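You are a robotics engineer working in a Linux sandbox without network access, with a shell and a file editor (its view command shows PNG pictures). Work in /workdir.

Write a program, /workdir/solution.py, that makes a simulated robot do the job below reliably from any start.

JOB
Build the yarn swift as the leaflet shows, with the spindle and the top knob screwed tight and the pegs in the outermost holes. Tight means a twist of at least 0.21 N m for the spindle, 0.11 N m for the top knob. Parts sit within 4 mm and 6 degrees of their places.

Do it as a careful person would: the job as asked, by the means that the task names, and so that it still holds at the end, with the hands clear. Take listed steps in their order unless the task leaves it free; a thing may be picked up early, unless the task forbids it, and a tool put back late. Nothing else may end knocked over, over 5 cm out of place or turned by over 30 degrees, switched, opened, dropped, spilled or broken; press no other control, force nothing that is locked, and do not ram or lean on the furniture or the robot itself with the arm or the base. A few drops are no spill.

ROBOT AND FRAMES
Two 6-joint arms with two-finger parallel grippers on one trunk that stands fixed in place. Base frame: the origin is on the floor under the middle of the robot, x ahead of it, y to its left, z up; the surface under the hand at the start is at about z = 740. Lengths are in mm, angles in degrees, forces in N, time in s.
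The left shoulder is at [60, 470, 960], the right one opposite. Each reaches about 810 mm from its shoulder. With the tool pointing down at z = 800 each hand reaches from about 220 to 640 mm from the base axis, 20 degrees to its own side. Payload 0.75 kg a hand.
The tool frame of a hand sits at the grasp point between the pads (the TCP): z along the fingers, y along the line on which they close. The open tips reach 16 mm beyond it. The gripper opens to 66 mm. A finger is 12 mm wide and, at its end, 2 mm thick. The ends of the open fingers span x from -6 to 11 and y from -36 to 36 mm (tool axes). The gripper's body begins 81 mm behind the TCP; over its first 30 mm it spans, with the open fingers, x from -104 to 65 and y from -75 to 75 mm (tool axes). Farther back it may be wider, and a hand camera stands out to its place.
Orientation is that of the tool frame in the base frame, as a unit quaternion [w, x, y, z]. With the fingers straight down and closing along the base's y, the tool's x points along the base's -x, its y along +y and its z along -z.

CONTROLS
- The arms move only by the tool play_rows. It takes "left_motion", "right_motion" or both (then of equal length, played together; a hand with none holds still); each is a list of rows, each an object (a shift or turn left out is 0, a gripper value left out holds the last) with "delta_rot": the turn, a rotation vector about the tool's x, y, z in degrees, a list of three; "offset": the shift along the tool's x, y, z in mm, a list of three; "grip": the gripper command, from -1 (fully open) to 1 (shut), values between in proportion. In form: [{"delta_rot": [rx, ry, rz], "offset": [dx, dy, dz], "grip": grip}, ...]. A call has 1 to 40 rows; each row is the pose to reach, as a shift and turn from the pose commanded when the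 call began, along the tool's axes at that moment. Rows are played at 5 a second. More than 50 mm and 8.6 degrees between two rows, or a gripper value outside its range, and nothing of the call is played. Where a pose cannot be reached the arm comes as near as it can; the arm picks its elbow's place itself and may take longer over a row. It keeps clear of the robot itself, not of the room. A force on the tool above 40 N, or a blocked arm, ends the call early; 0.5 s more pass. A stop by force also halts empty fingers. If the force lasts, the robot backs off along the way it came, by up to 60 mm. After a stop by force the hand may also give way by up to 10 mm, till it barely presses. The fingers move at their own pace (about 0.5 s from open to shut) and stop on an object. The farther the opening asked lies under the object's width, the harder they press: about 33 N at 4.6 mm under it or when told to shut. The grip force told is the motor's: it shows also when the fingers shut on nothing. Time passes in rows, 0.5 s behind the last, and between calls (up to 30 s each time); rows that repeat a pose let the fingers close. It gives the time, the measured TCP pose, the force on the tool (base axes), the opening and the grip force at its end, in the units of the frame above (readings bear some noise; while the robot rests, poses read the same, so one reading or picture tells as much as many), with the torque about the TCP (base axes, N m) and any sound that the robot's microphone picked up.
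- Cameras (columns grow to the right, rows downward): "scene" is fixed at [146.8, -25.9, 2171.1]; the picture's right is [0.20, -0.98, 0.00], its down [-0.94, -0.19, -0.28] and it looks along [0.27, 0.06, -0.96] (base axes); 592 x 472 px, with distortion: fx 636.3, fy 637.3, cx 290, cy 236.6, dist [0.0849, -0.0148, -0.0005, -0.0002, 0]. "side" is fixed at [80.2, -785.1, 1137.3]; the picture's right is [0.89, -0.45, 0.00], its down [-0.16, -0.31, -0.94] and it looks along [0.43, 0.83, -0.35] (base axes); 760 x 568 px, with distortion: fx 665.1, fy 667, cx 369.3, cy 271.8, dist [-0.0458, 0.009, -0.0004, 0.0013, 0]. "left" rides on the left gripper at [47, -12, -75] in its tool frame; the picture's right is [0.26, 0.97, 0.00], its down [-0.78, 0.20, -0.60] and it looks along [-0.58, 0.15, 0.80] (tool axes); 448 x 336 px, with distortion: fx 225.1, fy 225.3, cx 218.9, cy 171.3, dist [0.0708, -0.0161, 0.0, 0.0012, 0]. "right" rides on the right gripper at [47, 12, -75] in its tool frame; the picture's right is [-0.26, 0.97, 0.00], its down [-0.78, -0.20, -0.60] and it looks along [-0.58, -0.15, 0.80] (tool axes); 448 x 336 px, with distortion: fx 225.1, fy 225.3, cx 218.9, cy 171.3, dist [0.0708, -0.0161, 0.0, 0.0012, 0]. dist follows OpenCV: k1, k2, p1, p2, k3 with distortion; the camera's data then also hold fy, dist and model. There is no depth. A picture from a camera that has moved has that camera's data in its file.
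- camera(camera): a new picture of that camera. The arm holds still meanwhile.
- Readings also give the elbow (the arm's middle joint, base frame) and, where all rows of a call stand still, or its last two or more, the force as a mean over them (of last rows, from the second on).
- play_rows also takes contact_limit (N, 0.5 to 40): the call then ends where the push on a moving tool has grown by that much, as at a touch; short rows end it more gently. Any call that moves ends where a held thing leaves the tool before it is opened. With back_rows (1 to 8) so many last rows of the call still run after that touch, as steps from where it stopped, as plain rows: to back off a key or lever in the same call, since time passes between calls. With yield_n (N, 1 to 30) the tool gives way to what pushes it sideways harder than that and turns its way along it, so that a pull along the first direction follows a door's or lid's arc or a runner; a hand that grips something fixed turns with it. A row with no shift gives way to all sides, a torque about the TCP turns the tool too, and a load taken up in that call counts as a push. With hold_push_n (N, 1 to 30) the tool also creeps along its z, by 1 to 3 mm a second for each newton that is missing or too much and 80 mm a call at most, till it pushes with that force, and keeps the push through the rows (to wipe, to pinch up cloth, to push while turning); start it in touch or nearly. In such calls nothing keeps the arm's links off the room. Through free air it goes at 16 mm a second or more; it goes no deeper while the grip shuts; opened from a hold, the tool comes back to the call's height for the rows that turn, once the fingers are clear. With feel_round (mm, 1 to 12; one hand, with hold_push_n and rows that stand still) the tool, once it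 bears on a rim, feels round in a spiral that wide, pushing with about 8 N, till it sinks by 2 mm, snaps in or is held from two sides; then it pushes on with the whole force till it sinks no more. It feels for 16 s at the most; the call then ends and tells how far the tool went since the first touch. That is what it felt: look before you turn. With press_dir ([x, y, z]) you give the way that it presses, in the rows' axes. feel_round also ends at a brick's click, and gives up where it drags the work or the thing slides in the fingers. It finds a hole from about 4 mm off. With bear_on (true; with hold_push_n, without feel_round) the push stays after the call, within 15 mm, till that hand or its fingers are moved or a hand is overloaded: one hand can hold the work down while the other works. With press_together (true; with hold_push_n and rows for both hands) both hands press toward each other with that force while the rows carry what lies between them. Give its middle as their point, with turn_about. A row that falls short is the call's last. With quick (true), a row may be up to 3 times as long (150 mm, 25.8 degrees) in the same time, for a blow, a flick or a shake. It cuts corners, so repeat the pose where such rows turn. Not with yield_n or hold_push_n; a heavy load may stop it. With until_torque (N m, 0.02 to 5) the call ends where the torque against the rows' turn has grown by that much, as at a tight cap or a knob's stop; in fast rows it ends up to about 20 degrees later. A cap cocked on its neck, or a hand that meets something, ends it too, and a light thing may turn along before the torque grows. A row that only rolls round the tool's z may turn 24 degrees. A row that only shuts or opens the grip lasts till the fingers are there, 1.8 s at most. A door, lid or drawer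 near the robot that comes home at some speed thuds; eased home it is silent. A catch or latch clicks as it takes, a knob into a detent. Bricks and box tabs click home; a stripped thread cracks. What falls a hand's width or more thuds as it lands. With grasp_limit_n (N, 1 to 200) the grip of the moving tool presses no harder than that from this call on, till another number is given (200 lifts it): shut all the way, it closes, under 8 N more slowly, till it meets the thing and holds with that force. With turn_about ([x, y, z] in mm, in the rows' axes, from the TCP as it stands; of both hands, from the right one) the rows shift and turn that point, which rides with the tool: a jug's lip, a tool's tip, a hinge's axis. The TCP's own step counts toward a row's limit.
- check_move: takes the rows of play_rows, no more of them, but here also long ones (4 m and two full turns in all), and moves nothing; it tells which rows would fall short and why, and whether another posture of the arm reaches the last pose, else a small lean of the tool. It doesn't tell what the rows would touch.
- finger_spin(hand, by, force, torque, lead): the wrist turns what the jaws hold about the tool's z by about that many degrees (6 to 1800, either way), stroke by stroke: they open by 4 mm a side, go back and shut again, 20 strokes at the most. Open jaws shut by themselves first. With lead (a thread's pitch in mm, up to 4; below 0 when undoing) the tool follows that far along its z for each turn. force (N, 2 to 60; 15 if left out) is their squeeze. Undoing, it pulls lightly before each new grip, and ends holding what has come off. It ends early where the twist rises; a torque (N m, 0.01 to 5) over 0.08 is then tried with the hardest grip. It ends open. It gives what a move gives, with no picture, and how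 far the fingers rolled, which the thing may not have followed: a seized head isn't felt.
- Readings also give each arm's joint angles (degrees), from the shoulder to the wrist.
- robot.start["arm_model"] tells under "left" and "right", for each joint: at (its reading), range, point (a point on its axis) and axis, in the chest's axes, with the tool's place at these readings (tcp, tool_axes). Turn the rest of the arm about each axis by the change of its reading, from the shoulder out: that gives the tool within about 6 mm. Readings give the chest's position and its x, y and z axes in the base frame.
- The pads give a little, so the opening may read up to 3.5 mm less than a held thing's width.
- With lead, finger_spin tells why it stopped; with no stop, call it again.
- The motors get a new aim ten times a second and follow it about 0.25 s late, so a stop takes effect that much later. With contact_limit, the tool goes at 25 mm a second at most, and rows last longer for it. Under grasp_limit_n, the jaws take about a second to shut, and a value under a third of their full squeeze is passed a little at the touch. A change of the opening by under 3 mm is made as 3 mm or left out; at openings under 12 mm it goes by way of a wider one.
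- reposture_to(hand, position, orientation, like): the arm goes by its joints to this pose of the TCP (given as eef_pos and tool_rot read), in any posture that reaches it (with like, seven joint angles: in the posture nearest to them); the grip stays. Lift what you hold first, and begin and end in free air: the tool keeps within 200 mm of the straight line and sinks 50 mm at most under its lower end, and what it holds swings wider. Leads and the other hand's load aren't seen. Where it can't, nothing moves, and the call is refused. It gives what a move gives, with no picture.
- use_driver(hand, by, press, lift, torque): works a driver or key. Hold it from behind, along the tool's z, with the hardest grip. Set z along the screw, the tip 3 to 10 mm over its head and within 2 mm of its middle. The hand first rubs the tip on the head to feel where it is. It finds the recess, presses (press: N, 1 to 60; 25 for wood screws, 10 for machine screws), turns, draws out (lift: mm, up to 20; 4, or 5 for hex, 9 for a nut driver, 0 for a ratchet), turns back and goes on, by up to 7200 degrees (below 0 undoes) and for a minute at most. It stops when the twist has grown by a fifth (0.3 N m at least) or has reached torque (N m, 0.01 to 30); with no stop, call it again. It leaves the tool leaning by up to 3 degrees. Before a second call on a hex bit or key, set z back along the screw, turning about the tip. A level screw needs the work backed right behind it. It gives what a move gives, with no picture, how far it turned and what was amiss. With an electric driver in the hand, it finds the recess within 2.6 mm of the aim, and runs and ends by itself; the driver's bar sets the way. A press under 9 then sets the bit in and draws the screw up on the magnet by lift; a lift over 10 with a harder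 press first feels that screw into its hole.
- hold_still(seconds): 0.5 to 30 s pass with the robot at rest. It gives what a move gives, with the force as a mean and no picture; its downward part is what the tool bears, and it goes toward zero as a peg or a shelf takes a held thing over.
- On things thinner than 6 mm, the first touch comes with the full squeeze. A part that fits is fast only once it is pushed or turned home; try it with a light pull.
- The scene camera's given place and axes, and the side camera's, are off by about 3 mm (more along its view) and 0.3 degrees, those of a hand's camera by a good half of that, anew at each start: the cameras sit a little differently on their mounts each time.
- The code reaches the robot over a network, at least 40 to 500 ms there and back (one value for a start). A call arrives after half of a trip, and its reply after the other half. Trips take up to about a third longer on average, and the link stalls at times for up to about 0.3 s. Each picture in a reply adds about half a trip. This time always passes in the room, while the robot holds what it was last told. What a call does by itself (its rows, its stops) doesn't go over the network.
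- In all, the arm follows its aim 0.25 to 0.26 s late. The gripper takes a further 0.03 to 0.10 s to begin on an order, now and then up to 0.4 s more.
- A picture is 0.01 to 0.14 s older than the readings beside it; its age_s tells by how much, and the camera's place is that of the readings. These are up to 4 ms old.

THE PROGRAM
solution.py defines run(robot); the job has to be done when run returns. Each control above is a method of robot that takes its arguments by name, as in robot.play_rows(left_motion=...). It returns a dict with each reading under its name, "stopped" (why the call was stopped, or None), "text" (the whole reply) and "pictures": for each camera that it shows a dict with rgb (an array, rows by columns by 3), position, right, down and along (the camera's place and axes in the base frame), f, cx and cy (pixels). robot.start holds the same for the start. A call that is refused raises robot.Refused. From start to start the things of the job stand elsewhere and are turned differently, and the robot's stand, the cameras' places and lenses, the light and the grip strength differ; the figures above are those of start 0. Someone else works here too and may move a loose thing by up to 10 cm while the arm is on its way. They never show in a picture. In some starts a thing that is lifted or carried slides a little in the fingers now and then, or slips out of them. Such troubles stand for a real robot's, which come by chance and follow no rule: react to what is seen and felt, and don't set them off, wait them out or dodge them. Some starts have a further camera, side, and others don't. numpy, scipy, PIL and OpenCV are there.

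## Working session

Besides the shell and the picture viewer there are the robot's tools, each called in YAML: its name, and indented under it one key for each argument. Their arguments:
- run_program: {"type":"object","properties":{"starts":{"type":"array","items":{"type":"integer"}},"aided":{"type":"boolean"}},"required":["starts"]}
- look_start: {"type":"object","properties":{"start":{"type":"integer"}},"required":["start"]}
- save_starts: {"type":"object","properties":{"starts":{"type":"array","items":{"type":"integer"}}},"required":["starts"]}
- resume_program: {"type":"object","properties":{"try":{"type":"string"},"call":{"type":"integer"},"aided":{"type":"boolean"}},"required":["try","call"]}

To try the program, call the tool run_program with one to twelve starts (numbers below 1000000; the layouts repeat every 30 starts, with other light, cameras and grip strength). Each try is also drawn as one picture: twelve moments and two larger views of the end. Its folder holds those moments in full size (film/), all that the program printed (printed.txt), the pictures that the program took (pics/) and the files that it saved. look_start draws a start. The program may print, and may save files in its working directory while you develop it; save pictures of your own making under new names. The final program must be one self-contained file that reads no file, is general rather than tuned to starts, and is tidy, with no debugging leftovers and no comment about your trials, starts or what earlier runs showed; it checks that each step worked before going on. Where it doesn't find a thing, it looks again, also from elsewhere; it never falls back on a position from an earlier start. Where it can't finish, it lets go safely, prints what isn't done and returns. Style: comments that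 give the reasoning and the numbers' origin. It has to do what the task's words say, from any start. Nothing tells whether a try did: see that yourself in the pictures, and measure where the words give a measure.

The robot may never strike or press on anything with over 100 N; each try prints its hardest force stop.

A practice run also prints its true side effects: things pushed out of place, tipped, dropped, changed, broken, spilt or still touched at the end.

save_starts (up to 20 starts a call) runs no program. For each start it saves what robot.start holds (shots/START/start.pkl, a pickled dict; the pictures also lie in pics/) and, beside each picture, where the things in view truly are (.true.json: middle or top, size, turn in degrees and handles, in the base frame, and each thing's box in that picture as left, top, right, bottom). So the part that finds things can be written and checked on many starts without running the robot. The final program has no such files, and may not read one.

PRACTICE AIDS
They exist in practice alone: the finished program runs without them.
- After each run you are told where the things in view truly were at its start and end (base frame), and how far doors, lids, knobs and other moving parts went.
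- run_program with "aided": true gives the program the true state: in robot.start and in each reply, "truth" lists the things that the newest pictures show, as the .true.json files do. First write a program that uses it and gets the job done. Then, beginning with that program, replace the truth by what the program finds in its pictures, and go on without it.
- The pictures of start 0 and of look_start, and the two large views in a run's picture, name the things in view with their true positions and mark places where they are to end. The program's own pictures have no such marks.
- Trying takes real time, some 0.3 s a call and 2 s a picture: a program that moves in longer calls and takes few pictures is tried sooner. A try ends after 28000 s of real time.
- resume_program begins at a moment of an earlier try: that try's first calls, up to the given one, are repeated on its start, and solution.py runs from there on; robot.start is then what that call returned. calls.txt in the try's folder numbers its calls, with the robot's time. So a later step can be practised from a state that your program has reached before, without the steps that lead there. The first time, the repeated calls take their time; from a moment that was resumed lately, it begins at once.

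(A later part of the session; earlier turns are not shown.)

run_program:
  starts: [61,62,64,68,75,76,77,78,82,87]

```text
start 61: the program ran to its end; ended at 1428 s after 776 calls; force stops 0; side effects: none; picture: runs/034_start61/film.png
truly, at the start (base frame, mm): swift base bar middle [433.0, -24.0, 752.0], turned 29.0 degrees; swift foot bar middle [416.0, 364.0, 752.0], turned -80.0 degrees; spacer middle [468.0, 108.0, 750.0], turned 108.0 degrees; thick washer middle [317.0, -185.0, 744.0], turned 71.0 degrees; swift arm middle [616.0, -179.0, 749.0], turned -93.0 degrees; swift arm middle [313.0, 297.0, 749.0], turned -93.0 degrees; thick washer middle [591.0, 269.0, 744.0], turned -142.0 degrees; yarn peg middle [497.0, -207.0, 807.0], turned -93.0 degrees; yarn peg middle [494.0, -255.0, 807.0], turned -93.0 degrees; yarn peg middle [491.0, -303.0, 807.0], turned -93.0 degrees; yarn peg middle [488.0, -351.0, 807.0], turned -93.0 degrees; spindle middle [647.0, 246.0, 755.0], turned 73.0 degrees; top knob middle [616.0, 132.0, 752.0], turned -4.0 degrees; peg block middle [493.0, -279.0, 755.0], turned -93.0 degrees
truly, at the end (base frame, mm): swift base bar middle [431.0, 80.0, 752.0], turned 19.0 degrees; swift foot bar middle [431.0, 79.0, 752.0], turned -71.0 degrees; spacer middle [431.0, 80.0, 796.0], turned 113.0 degrees; thick washer middle [431.0, 80.0, 836.0], turned 140.0 degrees; swift arm middle [431.0, 80.0, 823.0], turned 114.0 degrees; swift arm middle [431.0, 80.0, 823.0], turned -156.0 degrees; thick washer middle [431.0, 80.0, 810.0], turned 65.0 degrees; yarn peg middle [266.0, 6.0, 876.0], turned -51.0 degrees; yarn peg middle [505.0, -85.0, 876.0], turned 24.0 degrees; yarn peg middle [596.0, 154.0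, 876.0], turned 146.0 degrees; yarn peg middle [357.0, 245.0, 876.0], turned -167.0 degrees; spindle middle [431.0, 80.0, 798.0], turned -157.0 degrees; top knob middle [431.0, 80.0, 853.0], turned -21.0 degrees; cork brake ring middle [378.0, -630.0, 744.0], turned -90.0 degrees; yarn guide post middle [508.0, -640.0, 808.0], turned -90.0 degrees; cork brake ring middle [408.0, -550.0, 744.0], turned -90.0 degrees
The swift is built.

start 62: the program ran to its end; ended at 1590 s after 774 calls; force stops 0; side effects: none; picture: runs/034_start62/film.png
truly, at the start (base frame, mm): swift base bar middle [557.0, -288.0, 752.0], turned 106.0 degrees; swift foot bar middle [317.0, 297.0, 752.0], turned -88.0 degrees; spacer middle [497.0, 165.0, 750.0], turned -15.0 degrees; thick washer middle [403.0, 55.0, 744.0], turned 42.0 degrees; swift arm middle [261.0, -295.0, 749.0], turned -87.0 degrees; swift arm middle [207.0, 187.0, 749.0], turned -89.0 degrees; thick washer middle [271.0, 59.0, 744.0], turned 60.0 degrees; yarn peg middle [390.0, -228.0, 807.0], turned -98.0 degrees; yarn peg middle [384.0, -276.0, 807.0], turned -98.0 degrees; yarn peg middle [377.0, -323.0, 807.0], turned -98.0 degrees; yarn peg middle [371.0, -371.0, 807.0], turned -98.0 degrees; spindle middle [519.0, 17.0, 755.0], turned 87.0 degrees; top knob middle [501.0, -88.0, 752.0], turned -54.0 degrees; peg block middle [381.0, -300.0, 755.0], turned -98.0 degrees; steel rod middle [486.0, -578.0, 836.0], turned -90.0 degrees; steel rod middle [486.0, -628.0, 836.0], turned -90.0 degrees
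truly, at the end (base frame, mm): swift base bar middle [403.0, 35.0, 752.0], turned 67.0 degrees; swift foot bar middle [403.0, 35.0, 752.0], turned -23.0 degrees; spacer middle [403.0, 35.0, 796.0], turned -82.0 degrees; thick washer middle [403.0, 35.0, 810.0], turned -56.0 degrees; swift arm middle [402.0, 35.0, 823.0], turned 108.0 degrees; swift arm middle [402.0, 35.0, 823.0], turned -163.0 degrees; thick washer middle [403.0, 35.0, 836.0], turned -96.0 degrees; yarn peg middle [458.0, -137.0, 876.0], turned -103.0 degrees; yarn peg middle [229.0, -18.0, 876.0], turned -176.0 degrees; yarn peg middle [576.0, 88.0, 876.0], turned 139.0 degrees; yarn peg middle [347.0, 207.0, 876.0], turned -176.0 degrees; spindle middle [403.0, 35.0, 798.0], turned 40.0 degrees; top knob middle [403.0, 35.0, 853.0], turned -96.0 degrees; steel rod middle [486.0, -628.0, 836.0], turned -90.0 degrees; steel rod middle [486.0, -678.0, 836.0], turned -90.0 degrees; steel rod middle [486.0, -578.0, 836.0], turned -90.0 degrees
The swift is built.

start 64: the program ran to its end; ended at 1413 s after 748 calls; force stops 0; side effects: none; picture: runs/034_start64/film.png
truly, at the start (base frame, mm): swift base bar middle [501.0, -45.0, 752.0], turned 91.0 degrees; swift foot bar middle [480.0, 185.0, 752.0], turned 2.0 degrees; spacer middle [595.0, 363.0, 750.0], turned -77.0 degrees; thick washer middle [504.0, -244.0, 744.0], turned -51.0 degrees; swift arm middle [289.0, -173.0, 749.0], turned -93.0 degrees; swift arm middle [280.0, 316.0, 749.0], turned 85.0 degrees; thick washer middle [619.0, 279.0, 744.0], turned -89.0 degrees; yarn peg middle [412.0, -184.0, 807.0], turned -99.0 degrees; yarn peg middle [404.0, -231.0, 807.0], turned -99.0 degrees; yarn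 peg middle [397.0, -279.0, 807.0], turned -99.0 degrees; yarn peg middle [389.0, -326.0, 807.0], turned -99.0 degrees; spindle middle [505.0, 340.0, 755.0], turned -142.0 degrees; top knob middle [591.0, 78.0, 752.0], turned -7.0 degrees; peg block middle [401.0, -255.0, 755.0], turned -99.0 degrees; steel rod middle [536.0, -478.0, 836.0], turned -90.0 degrees; cork brake ring middle [328.0, -470.0, 744.0], turned -90.0 degrees
truly, at the end (base frame, mm): swift base bar middle [443.0, 52.0, 752.0], turned 160.0 degrees; swift foot bar middle [443.0, 52.0, 752.0], turned -110.0 degrees; spacer middle [443.0, 52.0, 796.0], turned -131.0 degrees; thick washer middle [443.0, 52.0, 836.0], turned 50.0 degrees; swift arm middle [443.0, 52.0, 823.0], turned 3.0 degrees; swift arm middle [443.0, 52.0, 823.0], turned -88.0 degrees; thick washer middle [443.0, 52.0, 810.0], turned 7.0 degrees; yarn peg middle [448.0, -129.0, 876.0], turned -88.0 degrees; yarn peg middle [262.0, 44.0, 876.0], turned -177.0 degrees; yarn peg middle [437.0, 233.0, 876.0], turned 91.0 degrees; yarn peg middle [624.0, 61.0, 876.0], turned 62.0 degrees; spindle middle [443.0, 52.0, 798.0], turned 155.0 degrees; top knob middle [443.0, 52.0, 853.0], turned -34.0 degrees; cork brake ring middle [328.0, -630.0, 744.0], turned -90.0 degrees; yarn guide post middle [458.0, -640.0, 808.0], turned -90.0 degrees; cork brake ring middle [358.0, -550.0, 744.0], turned -90.0 degrees
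The swift is built.

start 68: the program ran to its end; ended at 1143 s after 634 calls; force stops 0; side effects: none; picture: runs/034_start68/film.png
truly, at the start (base frame, mm): swift base bar middle [425.0, 113.0, 752.0], turned -89.0 degrees; swift foot bar middle [582.0, 368.0, 752.0], turned 74.0 degrees; spacer middle [355.0, 107.0, 750.0], turned 16.0 degrees; thick washer middle [556.0, 26.0, 744.0], turned -168.0 degrees; swift arm middle [438.0, -238.0, 749.0], turned 178.0 degrees; swift arm middle [277.0, 385.0, 749.0], turned -87.0 degrees; thick washer middle [558.0, 163.0, 744.0], turned 162.0 degrees; yarn peg middle [315.0, -22.0, 807.0], turned -107.0 degrees; yarn peg middle [301.0, -68.0, 807.0], turned -107.0 degrees; yarn peg middle [286.0, -114.0, 807.0], turned -107.0 degrees; yarn peg middle [272.0, -160.0, 807.0], turned -107.0 degrees; spindle middle [317.0, 552.0, 758.0], turned 27.0 degrees; top knob middle [503.0, 118.0, 752.0], turned -98.0 degrees; peg block middle [294.0, -91.0, 755.0], turned -107.0 degrees; leaflet middle [762.0, 229.0, 873.0], turned -91.0 degrees; cork brake ring middle [328.0, -320.0, 744.0], turned -90.0 degrees
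truly, at the end (base frame, mm): swift base bar middle [464.0, 378.0, 752.0], turned 68.0 degrees; swift foot bar middle [464.0, 378.0, 752.0], turned -21.0 degrees; spacer middle [465.0, 379.0, 796.0], turned 52.0 degrees; thick washer middle [464.0, 378.0, 836.0], turned -136.0 degrees; swift arm middle [465.0, 378.0, 823.0], turned 43.0 degrees; swift arm middle [465.0, 378.0, 823.0], turned -47.0 degrees; thick washer middle [465.0, 378.0, 810.0], turned 180.0 degrees; yarn peg middle [333.0, 254.0, 876.0], turned -76.0 degrees; yarn peg middle [341.0, 510.0, 876.0], turned -33.0 degrees; yarn peg middle [596.0, 502.0, 876.0], turned -46.0 degrees; yarn peg middle [589.0, 247.0, 876.0], turned -47.0 degrees; spindle middle [464.0, 378.0, 798.0], turned -128.0 degrees; top knob middle [464.0, 378.0, 853.0], turned -79.0 degrees; cork brake ring middle [328.0, -480.0, 744.0], turned -90.0 degrees; lazy kate base middle [451.0, -700.0, 761.0], turned -90.0 degrees; yarn guide post middle [458.0, -490.0, 808.0], turned -90.0 degrees
The swift is built.

start 75: the program ran to its end; ended at 1368 s after 713 calls; force stops 0; side effects: none; picture: runs/034_start75/film.png
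truly, at the start (base frame, mm): swift base bar middle [617.0, -213.0, 752.0], turned 102.0 degrees; swift foot bar middle [368.0, 196.0, 752.0], turned -90.0 degrees; spacer middle [589.0, 325.0, 750.0], turned 110.0 degrees; thick washer middle [256.0, -235.0, 744.0], turned -127.0 degrees; swift arm middle [386.0, -215.0, 749.0], turned -85.0 degrees; swift arm middle [286.0, 214.0, 749.0], turned -88.0 degrees; thick washer middle [652.0, 123.0, 744.0], turned 170.0 degrees; yarn peg middle [491.0, -124.0, 807.0], turned -78.0 degrees; yarn peg middle [501.0, -171.0, 807.0], turned -78.0 degrees; yarn peg middle [511.0, -218.0, 807.0], turned -78.0 degrees; yarn peg middle [520.0, -265.0, 807.0], turned -78.0 degrees; spindle middle [491.0, 244.0, 755.0], turned 108.0 degrees; top knob middle [547.0, 9.0, 752.0], turned 156.0 degrees; peg block middle [506.0, -194.0, 755.0], turned -78.0 degrees; cork brake ring middle [328.0, -520.0, 744.0], turned -90.0 degrees; steel rod middle [536.0, -528.0, 836.0], turned -90.0 degrees
truly, at the end (base frame, mm): swift base bar middle [468.0, 181.0, 752.0], turned 79.0 degrees; swift foot bar middle [468.0, 181.0, 752.0], turned -11.0 degrees; spacer middle [468.0, 181.0, 796.0], turned 68.0 degrees; thick washer middle [468.0, 182.0, 836.0], turned 48.0 degrees; swift arm middle [468.0, 182.0, 823.0], turned 54.0 degrees; swift arm middle [468.0, 182.0, 823.0], turned 143.0 degrees; thick washer middle [468.0, 182.0, 810.0], turned -147.0 degrees; yarn peg middle [361.0, 35.0, 876.0], turned -66.0 degrees; yarn peg middle [323.0, 291.0, 876.0], turned -158.0 degrees; yarn peg middle [574.0, 328.0, 876.0], turned 114.0 degrees; yarn peg middle [612.0, 73.0, 876.0], turned 68.0 degrees; spindle middle [468.0, 181.0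, 798.0], turned 167.0 degrees; top knob middle [468.0, 181.0, 853.0], turned -134.0 degrees; cork brake ring middle [328.0, -680.0, 744.0], turned -90.0 degrees; yarn guide post middle [458.0, -690.0, 808.0], turned -90.0 degrees; cork brake ring middle [358.0, -600.0, 744.0], turned -90.0 degrees
The swift is built.

start 76: the program ran to its end; ended at 1342 s after 633 calls; force stops 0; side effects: none; picture: runs/034_start76/film.png
truly, at the start (base frame, mm): swift base bar middle [480.0, -35.0, 752.0], turned 144.0 degrees; swift foot bar middle [366.0, 300.0, 752.0], turned -92.0 degrees; spacer middle [627.0, 130.0, 750.0], turned -64.0 degrees; thick washer middle [645.0, -223.0, 744.0], turned -17.0 degrees; swift arm middle [307.0, -151.0, 749.0], turned -90.0 degrees; swift arm middle [273.0, 271.0, 749.0], turned -97.0 degrees; thick washer middle [536.0, 197.0, 744.0], turned -104.0 degrees; yarn peg middle [433.0, -185.0, 807.0], turned -107.0 degrees; yarn peg middle [419.0, -231.0, 807.0], turned -107.0 degrees; yarn peg middle [405.0, -277.0, 807.0], turned -107.0 degrees; yarn peg middle [391.0, -323.0, 807.0], turned -107.0 degrees; spindle middle [507.0, 303.0, 755.0], turned 169.0 degrees; top knob middle [607.0, 243.0, 752.0], turned 42.0 degrees; peg block middle [412.0, -254.0, 755.0], turned -107.0 degrees; steel rod middle [536.0, -478.0, 836.0], turned -90.0 degrees; cork brake ring middle [328.0, -470.0, 744.0], turned -90.0 degrees
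truly, at the end (base frame, mm): swift base bar middle [433.0, 121.0, 752.0], turned 77.0 degrees; swift foot bar middle [434.0, 121.0, 752.0], turned -13.0 degrees; spacer middle [433.0, 121.0, 796.0], turned -80.0 degrees; thick washer middle [434.0, 121.0, 836.0], turned 144.0 degrees; swift arm middle [434.0, 120.0, 823.0], turned 71.0 degrees; swift arm middle [434.0, 120.0, 823.0], turned 160.0 degrees; thick washer middle [434.0, 121.0, 810.0], turned 32.0 degrees; yarn peg middle [376.0, -51.0, 876.0], turned -94.0 degrees; yarn peg middle [263.0, 181.0, 876.0], turned -167.0 degrees; yarn peg middle [604.0, 60.0, 876.0], turned 82.0 degrees; yarn peg middle [492.0, 292.0, 876.0], turned 71.0 degrees; spindle middle [433.0, 121.0, 798.0], turned -154.0 degrees; top knob middle [433.0, 121.0, 853.0], turned 54.0 degrees; cork brake ring middle [328.0, -630.0, 744.0], turned -90.0 degrees; yarn guide post middle [458.0, -640.0, 808.0], turned -90.0 degrees; cork brake ring middle [358.0, -550.0, 744.0], turned -90.0 degrees
The swift is built.

start 77: the program ran to its end; ended at 1497 s after 784 calls; force stops 0; side effects: ys rest was pushed out of place; picture: runs/034_start77/film.png
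truly, at the start (base frame, mm): swift base bar middle [362.0, 187.0, 752.0], turned 48.0 degrees; swift foot bar middle [298.0, 471.0, 752.0], turned -78.0 degrees; spacer middle [601.0, 361.0, 750.0], turned 60.0 degrees; thick washer middle [415.0, -111.0, 744.0], turned -70.0 degrees; swift arm middle [567.0, -85.0, 749.0], turned -89.0 degrees; swift arm middle [215.0, 315.0, 749.0], turned -91.0 degrees; thick washer middle [587.0, 540.0, 744.0], turned 54.0 degrees; yarn peg middle [268.0, -81.0, 807.0], turned -105.0 degrees; yarn peg middle [255.0, -128.0, 807.0], turned -105.0 degrees; yarn peg middle [242.0, -174.0, 807.0], turned -105.0 degrees; yarn peg middle [230.0, -220.0, 807.0], turned -105.0 degrees; spindle middle [541.0, 232.0, 755.0], turned -68.0 degrees; top knob middle [449.0, 335.0, 752.0], turned 37.0 degrees; peg block middle [249.0, -151.0, 755.0], turned -105.0 degrees; spindle block middle [418.0, 540.0, 754.0], turned -90.0 degrees; cork brake ring middle [278.0, -370.0, 744.0], turned -90.0 degrees
truly, at the end (base frame, mm): swift base bar middle [404.0, 42.0, 752.0], turned -168.0 degrees; swift foot bar middle [404.0, 42.0, 752.0], turned 102.0 degrees; spacer middle [404.0, 42.0, 796.0], turned -44.0 degrees; thick washer middle [404.0, 43.0, 810.0], turned -111.0 degrees; swift arm middle [403.0, 43.0, 823.0], turned 64.0 degrees; swift arm middle [403.0, 43.0, 823.0], turned -25.0 degrees; thick washer middle [403.0, 42.0, 836.0], turned -58.0 degrees; yarn peg middle [483.0, 205.0, 875.0], turned -30.0 degrees; yarn peg middle [567.0, -34.0, 876.0], turned -93.0 degrees; yarn peg middle [588.0, 215.0, 748.0], turned 161.0 degrees; yarn peg middle [240.0, 120.0, 876.0], turned -171.0 degrees; spindle middle [404.0, 42.0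, 798.0], turned -35.0 degrees; top knob middle [404.0, 42.0, 853.0], turned -14.0 degrees; yarn guide post middle [408.0, -540.0, 808.0], turned -90.0 degrees; cork brake ring middle [278.0, -530.0, 744.0], turned -90.0 degrees; lazy kate base middle [401.0, -750.0, 761.0], turned -90.0 degrees
The swift is built.

start 78: the program ran to its end; ended at 364 s after 173 calls; force stops 2, the hardest at 48 N; side effects: lk block tipped; lk rod0 tipped; lk rod1 tipped; lk rod2 tipped; lk guide tipped; lk rod0 was pushed out of place; picture: runs/034_start78/film.png
truly, at the start (base frame, mm): swift base bar middle [566.0, -97.0, 752.0], turned -102.0 degrees; swift foot bar middle [388.0, 284.0, 752.0], turned -102.0 degrees; spacer middle [572.0, 231.0, 750.0], turned -38.0 degrees; thick washer middle [562.0, 115.0, 744.0], turned 157.0 degrees; swift arm middle [284.0, -77.0, 749.0], turned 87.0 degrees; swift arm middle [247.0, 379.0, 749.0], turned 89.0 degrees; thick washer middle [433.0, 38.0, 744.0], turned 158.0 degrees; yarn peg middle [461.0, -78.0, 807.0], turned -90.0 degrees; yarn peg middle [461.0, -126.0, 807.0], turned -90.0 degrees; yarn peg middle [461.0, -174.0, 807.0], turned -90.0 degrees; yarn peg middle [461.0, -222.0, 807.0], turned -90.0 degrees; spindle middle [600.0, 401.0, 755.0], turned -159.0 degrees; top knob middle [405.0, 104.0, 752.0], turned 107.0 degrees; peg block middle [461.0, -150.0, 755.0], turned -90.0 degrees; cork brake ring middle [328.0, -420.0, 744.0], turned -90.0 degrees; steel rod middle [536.0, -428.0, 836.0], turned -90.0 degrees
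truly, at the end (base frame, mm): swift base bar middle [582.0, -481.0, 784.0], turned 41.0 degrees; swift foot bar middle [388.0, 284.0, 752.0], turned -102.0 degrees; spacer middle [572.0, 231.0, 750.0], turned -38.0 degrees; thick washer middle [562.0, 115.0, 744.0], turned 157.0 degrees; swift arm middle [284.0, -77.0, 749.0], turned 87.0 degrees; swift arm middle [247.0, 379.0, 749.0], turned 89.0 degrees; thick washer middle [433.0, 38.0, 744.0], turned 158.0 degrees; yarn peg middle [461.0, -78.0, 807.0], turned -90.0 degrees; yarn peg middle [461.0, -126.0, 807.0], turned -90.0 degrees; yarn peg middle [461.0, -174.0, 807.0], turned -90.0 degrees; yarn peg middle [461.0, -222.0, 807.0], turned -90.0 degrees; spindle middle [600.0, 401.0, 755.0], turned -159.0 degrees; top knob middle [405.0, 104.0, 752.0], turned 107.0 degrees; steel rod middle [398.0, -588.0, 768.0], turned -85.0 degrees; cork brake ring middle [324.0, -557.0, 744.0], turned -98.0 degrees; yarn guide post middle [369.0, -598.0, 752.0], turned -93.0 degrees
Stopped because the base bar is not as it was. Not done: fit the base bar, fit the foot bar, fit the spindle, fit the spacer, fit the washer, fit the dark arm, fit the light arm, fit the washer, fit the knob, fit the peg, fit the peg, fit the peg, fit the peg.

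start 82: the program ran to its end; ended at 551 s after 305 calls; force stops 0; side effects: none; picture: runs/034_start82/film.png
truly, at the start (base frame, mm): swift base bar middle [551.0, 21.0, 752.0], turned 9.0 degrees; swift foot bar middle [503.0, 232.0, 752.0], turned -170.0 degrees; spacer middle [628.0, 319.0, 750.0], turned -20.0 degrees; thick washer middle [599.0, -95.0, 744.0], turned -171.0 degrees; swift arm middle [355.0, -138.0, 749.0], turned -89.0 degrees; swift arm middle [312.0, 292.0, 749.0], turned -89.0 degrees; thick washer middle [434.0, -119.0, 744.0], turned 169.0 degrees; yarn peg middle [546.0, -163.0, 807.0], turned -88.0 degrees; yarn peg middle [548.0, -211.0, 807.0], turned -88.0 degrees; yarn peg middle [549.0, -259.0, 807.0], turned -88.0 degrees; yarn peg middle [551.0, -307.0, 807.0], turned -88.0 degrees; spindle middle [539.0, 495.0, 755.0], turned 165.0 degrees; top knob middle [467.0, 355.0, 752.0], turned 17.0 degrees; peg block middle [548.0, -235.0, 755.0], turned -88.0 degrees; cork brake ring middle [378.0, -470.0, 744.0], turned -90.0 degrees; steel rod middle [586.0, -478.0, 836.0], turned -90.0 degrees
truly, at the end (base frame, mm): swift base bar middle [516.0, 128.0, 752.0], turned -1.0 degrees; swift foot bar middle [516.0, 127.0, 752.0], turned 89.0 degrees; spacer middle [515.0, 128.0, 796.0], turned -2.0 degrees; thick washer middle [599.0, -95.0, 744.0], turned -171.0 degrees; swift arm middle [355.0, -138.0, 749.0], turned -89.0 degrees; swift arm middle [312.0, 292.0, 749.0], turned -89.0 degrees; thick washer middle [656.0, 411.0, 744.0], turned -164.0 degrees; yarn peg middle [546.0, -163.0, 807.0], turned -88.0 degrees; yarn peg middle [548.0, -211.0, 807.0], turned -88.0 degrees; yarn peg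 middle [549.0, -259.0, 807.0], turned -88.0 degrees; yarn peg middle [551.0, -307.0, 807.0], turned -88.0 degrees; spindle middle [516.0, 128.0, 798.0], turned 11.0 degrees; top knob middle [467.0, 355.0, 752.0], turned 17.0 degrees; cork brake ring middle [378.0, -630.0, 744.0], turned -90.0 degrees; cork brake ring middle [408.0, -550.0, 744.0], turned -90.0 degrees; yarn guide post middle [508.0, -640.0, 808.0], turned -90.0 degrees
Stopped because no hand can take the washer to its place. Not done: fit the washer, fit the dark arm, fit the light arm, fit the washer, fit the knob, fit the peg, fit the peg, fit the peg, fit the peg.

start 87: the program ran to its end; ended at 1465 s after 875 calls; force stops 0; side effects: none; picture: runs/034_start87/film.png
truly, at the start (base frame, mm): swift base bar middle [442.0, 87.0, 752.0], turned -86.0 degrees; swift foot bar middle [357.0, 368.0, 752.0], turned -95.0 degrees; spacer middle [485.0, 322.0, 750.0], turned -157.0 degrees; thick washer middle [557.0, -84.0, 744.0], turned 28.0 degrees; swift arm middle [324.0, -125.0, 749.0], turned 95.0 degrees; swift arm middle [269.0, 307.0, 749.0], turned -84.0 degrees; thick washer middle [564.0, 96.0, 744.0], turned -88.0 degrees; yarn peg middle [417.0, -104.0, 807.0], turned -69.0 degrees; yarn peg middle [435.0, -149.0, 807.0], turned -69.0 degrees; yarn peg middle [452.0, -194.0, 807.0], turned -69.0 degrees; yarn peg middle [469.0, -239.0, 807.0], turned -69.0 degrees; spindle middle [568.0, 168.0, 755.0], turned 30.0 degrees; top knob middle [376.0, 132.0, 752.0], turned 172.0 degrees; peg block middle [443.0, -171.0, 755.0], turned -69.0 degrees; steel rod middle [536.0, -428.0, 836.0], turned -90.0 degrees; cork brake ring middle [328.0, -420.0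, 744.0], turned -90.0 degrees
truly, at the end (base frame, mm): swift base bar middle [451.0, 234.0, 752.0], turned -91.0 degrees; swift foot bar middle [451.0, 234.0, 752.0], turned -1.0 degrees; spacer middle [451.0, 234.0, 796.0], turned 173.0 degrees; thick washer middle [451.0, 234.0, 836.0], turned 115.0 degrees; swift arm middle [451.0, 235.0, 823.0], turned 159.0 degrees; swift arm middle [451.0, 234.0, 823.0], turned 69.0 degrees; thick washer middle [451.0, 234.0, 810.0], turned -50.0 degrees; yarn peg middle [387.0, 65.0, 876.0], turned -65.0 degrees; yarn peg middle [282.0, 300.0, 876.0], turned -142.0 degrees; yarn peg middle [514.0, 404.0, 876.0], turned 148.0 degrees; yarn peg middle [619.0, 169.0, 876.0], turned 57.0 degrees; spindle middle [451.0, 234.0, 798.0], turned -137.0 degrees; top knob middle [451.0, 234.0, 853.0], turned 152.0 degrees; cork brake ring middle [328.0, -580.0, 744.0], turned -90.0 degrees; yarn guide post middle [458.0, -590.0, 808.0], turned -90.0 degrees; cork brake ring middle [358.0, -500.0, 744.0], turned -90.0 degrees
The swift is built.
```

```bash
cd /workdir && cat sumlog.sh seg.sh && ./sumlog.sh runs/034_start78 runs/034_start77 runs/034_start82
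```

```text
#!/bin/bash
# the steps and troubles of some runs
for d in "$@"; do echo "== $d"; grep -a 'TROUBLE\|RETRY\|RECOVER\|STOPPED\|Error\|felt\|tight at\|cpu\|SAVED' $d/log.txt | grep -av 'torque grew\|it sank' | sed 's/ after call.*//; s/; the commanded.*//; s/STOPPED play_rows stopped in//' | awk '{ if ($3=="SAVED") {printf "%s ", $4} else {printf "\n  %s\n", substr($0,1,150)} }' | grep -v '^$'; done
#!/bin/bash
# log lines of a run between two calls, without the explain lines (only the first of each call)
awk -F'[][ ]' -v a=$2 -v b=$3 '$2>=a && $2<=b { if ($0 ~ /explain/) { if (last!=$2) print; last=$2 } else print }' runs/$1/log.txt | sed 's/; the commanded.*//; s/STOPPED play_rows stopped in//' | cut -c1-${4:-150}
== runs/034_start78
basebar_24 
  [38 99]  row 34 (right hand): the force on the tool passed its limit at 46 N (the readings are from after the stop)
  [38 99] TROUBLE base bar a move was stopped: stopped in row 34 (right hand): the force on the tool passed its limit at 46 N (the readings are from aft
basebar_50 
  [62 142]  row 31 (right hand): the force on the tool passed its limit at 48 N (the readings are from after the stop)
  [62 142] TROUBLE base bar a move was stopped: stopped in row 31 (right hand): the force on the tool passed its limit at 48 N (the readings are from af
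basebar_73 
  [96 198] TROUBLE base bar the base bar is not as it was
basebar_106 
  [109 227] TROUBLE base bar the base bar lies otherwise than was planned for
basebar_114 
  [116 242] TROUBLE base bar the base bar is not as it was
basebar_126 
  [129 270] TROUBLE base bar the base bar is not as it was
basebar_139 
  [142 299] TROUBLE base bar the base bar lies otherwise than was planned for
basebar_147 
  [149 313] TROUBLE base bar the base bar is not as it was
basebar_159 
  [162 342] TROUBLE base bar the base bar lies otherwise than was planned for
basebar_167 
  [169 357] TROUBLE base bar the base bar is not as it was
  [173 364] cpu 61.75
== runs/034_start77
basebar_34 footbar_53 
  [55 118] TROUBLE foot bar the foot bar lies otherwise than was planned for
footbar_60 spindle_93 spindle_screw_136 
  [203 423] tight at 5.43
spacer_206 washer_236 darkarm_285 
  [326 630] felt [-4.96  1.56 -0.61]
lightarm_333 
  [374 703] felt [1.83 0.69 7.54]
washer_381 
  [411 751] felt [ 0.68 -0.42  0.08]
knob_418 knob_screw_446 
  [514 979] tight at 100.47
peg_517 peg_548 peg_594 
  [614 1121] RETRY the peg has caught on the rim of its hole
  [617 1124] RETRY the peg or its place is not seen as expected
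  [620 1132] TROUBLE peg the swift is not seen
  [623 1154] RETRY the peg or its place is not seen as expected
  [630 1185] RETRY the peg or its place is not seen as expected
  [630 1185] RECOVER there is nowhere to put the peg down
  [633 1192] RETRY the peg or its place is not seen as expected
  [640 1222] RETRY the peg or its place is not seen as expected
  [640 1222] RECOVER there is nowhere to put the peg down
  [643 1229] RETRY the peg or its place is not seen as expected
  [650 1259] RETRY the peg or its place is not seen as expected
  [650 1259] RECOVER there is nowhere to put the peg down
  [653 1266] RETRY the peg or its place is not seen as expected
  [660 1296] RETRY the peg or its place is not seen as expected
  [660 1296] TROUBLE peg there is nowhere to put the peg down
  [663 1303] RETRY the peg or its place is not seen as expected
peg_691 
  [704 1389] TROUBLE peg the peg is not as it was
peg_709 peg_738 
  [784 1497] cpu 114.02
== runs/034_start82
basebar_24 footbar_64 
  [68 151] TROUBLE foot bar the foot bar lies otherwise than was planned for
footbar_73 
  [93 191] RETRY the foot bar does not go into its place
spindle_125 spindle_screw_159 
  [243 475] tight at 5.06
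spacer_246 
  [266 509] RETRY the spacer does not go into its place
  [279 521] RETRY the spacer does not go into its place
washer_296 
  [296 545] TROUBLE washer no hand can take the washer to its place
washer_297 
  [297 545] TROUBLE washer no hand can take the washer to its place
washer_298 
  [298 545] TROUBLE washer no hand can take the washer to its place
washer_299 
  [299 545] TROUBLE washer no hand can take the washer to its place
washer_300 
  [300 545] TROUBLE washer no hand can take the washer to its place
washer_301 
  [301 545] TROUBLE washer no hand can take the washer to its place
washer_302 
  [302 545] TROUBLE washer no hand can take the washer to its place
washer_303 
  [303 545] TROUBLE washer no hand can take the washer to its place
washer_304 
  [304 545] TROUBLE washer no hand can take the washer to its place
washer_305 
  [305 545] TROUBLE washer no hand can take the washer to its place
  [305 545] cpu 49.45
```

View /workdir/runs/034_start78/film.png

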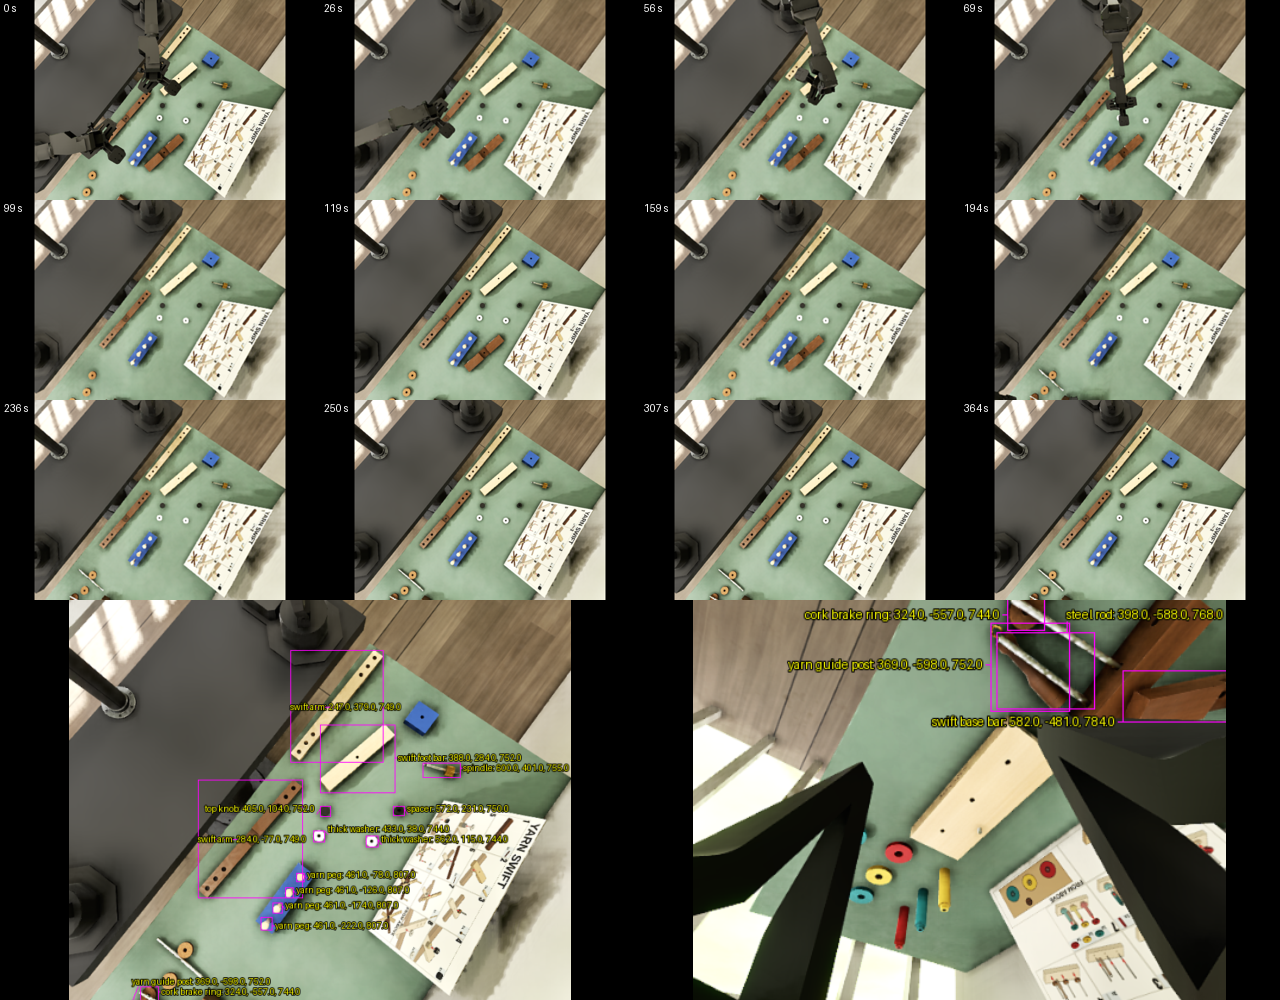

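```bash
cd /workdir && ./seg.sh 034_start78 0 100 190
```

```text
[3 9] find peg block True [(0.77, 0.94, array([ 460., -151.]))]
[3 9] find spindle block True [(0.94, 1.0, array([466., 485.]))]
[3 9] find light arm True [(0.8, 0.82, array([245., 377.])), (0.74, 0.45, array([247., 488.]))]
[3 9] find dark arm True [(0.93, 0.86, array([284., -78.]))]
[3 9] find foot bar True [(0.57, 0.63, array([386., 283.])), (0.39, 0.36, array([400., 345.])), (0.38, 0.34, array([371., 217.]))]
[3 9] find base bar True [(0.94, 0.96, array([566., -98.]))]
[3 9] find spindle True [(0.41, 0.85, array([647., 418.]))]
[3 9] find washer True [(0.61, 0.7, array([561., 114.])), (0.61, 0.7, array([432.,  37.]))]
[3 9] find washer True [(0.61, 0.7, array([561., 114.]))]
[3 9] find spacer True [(0.77, 0.67, array([571., 229.])), (0.56, 0.66, array([404., 103.]))]
[3 9] find knob True [(0.53, 1.0, array([405., 102.]))]
[5 19] calibrate right 0 333 342 [-1.23 -0.37 -0.08  4.76 -0.46  0.57 -0.33 -1.28  0.23]
[7 22] calibrate right 0 469 510 [-0.92 -0.33 -0.02  4.63 -0.71  0.9  -0.75 -2.9   0.65]
[9 26] calibrate right 0 391 415 [-1.25 -0.26 -0.04  4.71 -0.86  0.49 -1.19 -2.79  0.89]
[11 33] calibrate right 0 279 292 [-1.34 -0.22  0.02  4.8  -1.    0.39 -1.21 -2.74  1.06]
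[14 42] calibrate left 0 352 379 [-0.16 -0.04  0.01  0.16  0.12 -0.43 -0.05  0.26  0.04]
[16 46] calibrate left 0 316 342 [-0.2  -0.08  0.03  0.27  0.21 -0.41  0.27  0.49 -0.09]
[18 50] calibrate left 0 330 347 [-0.27 -0.06  0.09  0.14  0.19 -0.49  0.07 -0.08 -0.11]
[20 56] calibrate left 0 308 364 [-0.27 -0.02  0.01  0.07  0.3  -0.49 -0.15  0.01 -0.3 ]
[22 63] review []
[22 63] nudged [] blank []
[24 69] explain [('spacer', 12, 41, '')]
[24 69] SAVED basebar_24 after call 24
[24 69] site 0.0 [ 560. -450.  740.] 0.0
[24 69] fetch base bar 2.14 ('right', 24.000756611195726, (44, 57, 0.0, False))
[27 82] explain [('base bar', 126, 137, '')]
[27 82] sight base bar [ 0.03 -1.11  0.  ]
[29 84] explain [('base bar', 153, 159, '')]
[29 84] sight base bar [0.33 1.44 0.  ]
[34 89] shut base bar 43.9 44
[35 89] explain [('base bar', 162, 165, '')]
[35 89] clasp [-0.73 -0.11  0.3 ] [-0.11 -0.21  0.04]
[37 91] explain [('base bar', 158, 162, '')]
[37 91] in hand [-0.02 -0.02  0.04] [-0.08 -0.01 -0.01]
[38 99]  row 34 (right hand): the force on the tool passed its limit at 46 N (the readings are from after the stop)
[38 99] TROUBLE base bar a move was stopped: stopped in row 34 (right hand): the force on the tool passed its limit at 46 N (the readings are from after the stop)
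[45 111] down [ 1.7  -0.11  0.46]
[48 114] explain [('base bar', 131, 138, '')]
[48 114] sight base bar [ 1.39 -1.1  -0.  ]
[50 119] review []
[50 119] nudged [] blank []
[50 119] SAVED basebar_50 after call 50
[50 119] site 0.0 [ 530. -460.  740.] 40.0
[50 119] fetch base bar 2.39 ('right', 24.001022689159754, (44, 57, 0.0, False))
[52 128] explain [('base bar', 139, 148, '')]
[52 128] sight base bar [-0.41 -1.41  0.  ]
[54 129] explain [('base bar', 148, 157, '')]
[54 129] sight base bar [0.58 1.7  0.  ]
[58 133] shut base bar 43.9 44
[59 133] explain [('base bar', 160, 164, '')]
[59 133] clasp [-0.57 -0.13  0.34] [-0.17 -0.11  0.2 ]
[61 135] explain [('base bar', 158, 163, '')]
[61 135] in hand [ 0.   -0.01  0.02] [-0.14 -0.09 -0.  ]
[62 142]  row 31 (right hand): the force on the tool passed its limit at 48 N (the readings are from after the stop)
[62 142] TROUBLE base bar a move was stopped: stopped in row 31 (right hand): the force on the tool passed its limit at 48 N (the readings are from after the stop)
[68 150] down [-0.04  1.33  1.11]
[71 153] explain [('base bar', 131, 137, '')]
[71 153] sight base bar [ 0.5  -1.51 -0.  ]
[73 159] review []
[73 159] nudged [] blank []
[73 159] SAVED basebar_73 after call 73
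[73 159] site 0.0 [ 530. -460.  740.] 40.0
[73 159] fetch base bar 2.32 ('right', 24.00197403904312, (44, 57, 0.0, False))
[75 167] explain [('base bar', 163, 197, '')]
[75 167] sight base bar [ 0.03 -0.68 -0.02]
[77 168] explain [('base bar', 182, 225, '')]
[77 168] sight base bar [0.01 0.05 0.01]
[82 173] shut base bar 43.9 44
[83 173] explain [('base bar', 145, 210, '')]
[83 173] clasp [-0.06 -0.16 -0.01] [ 0.14 -0.16  0.02]
[85 175] explain [('base bar', 184, 216, '')]
[85 175] in hand [-0.27 -0.03  0.15] [ 0.09 -0.07  0.05]
[88 189] explain [('base bar', 59, 206, '')]
[88 189] in hand [ 1.88  0.08 -3.66] [-0.15 23.81 -0.08]
[93 195] down [-1.87 -2.4   1.38]
[96 198] explain [('base bar', 49, 181, 'blank')]
[96 198] find base bar False [(0.62, 0.27, array([ 546., -437.])), (0.45, 0.02, array([ 454., -454.])), (0.41, 0.3, array([ 594., -397.]))]
[96 198] TROUBLE base bar the base bar is not as it was
```

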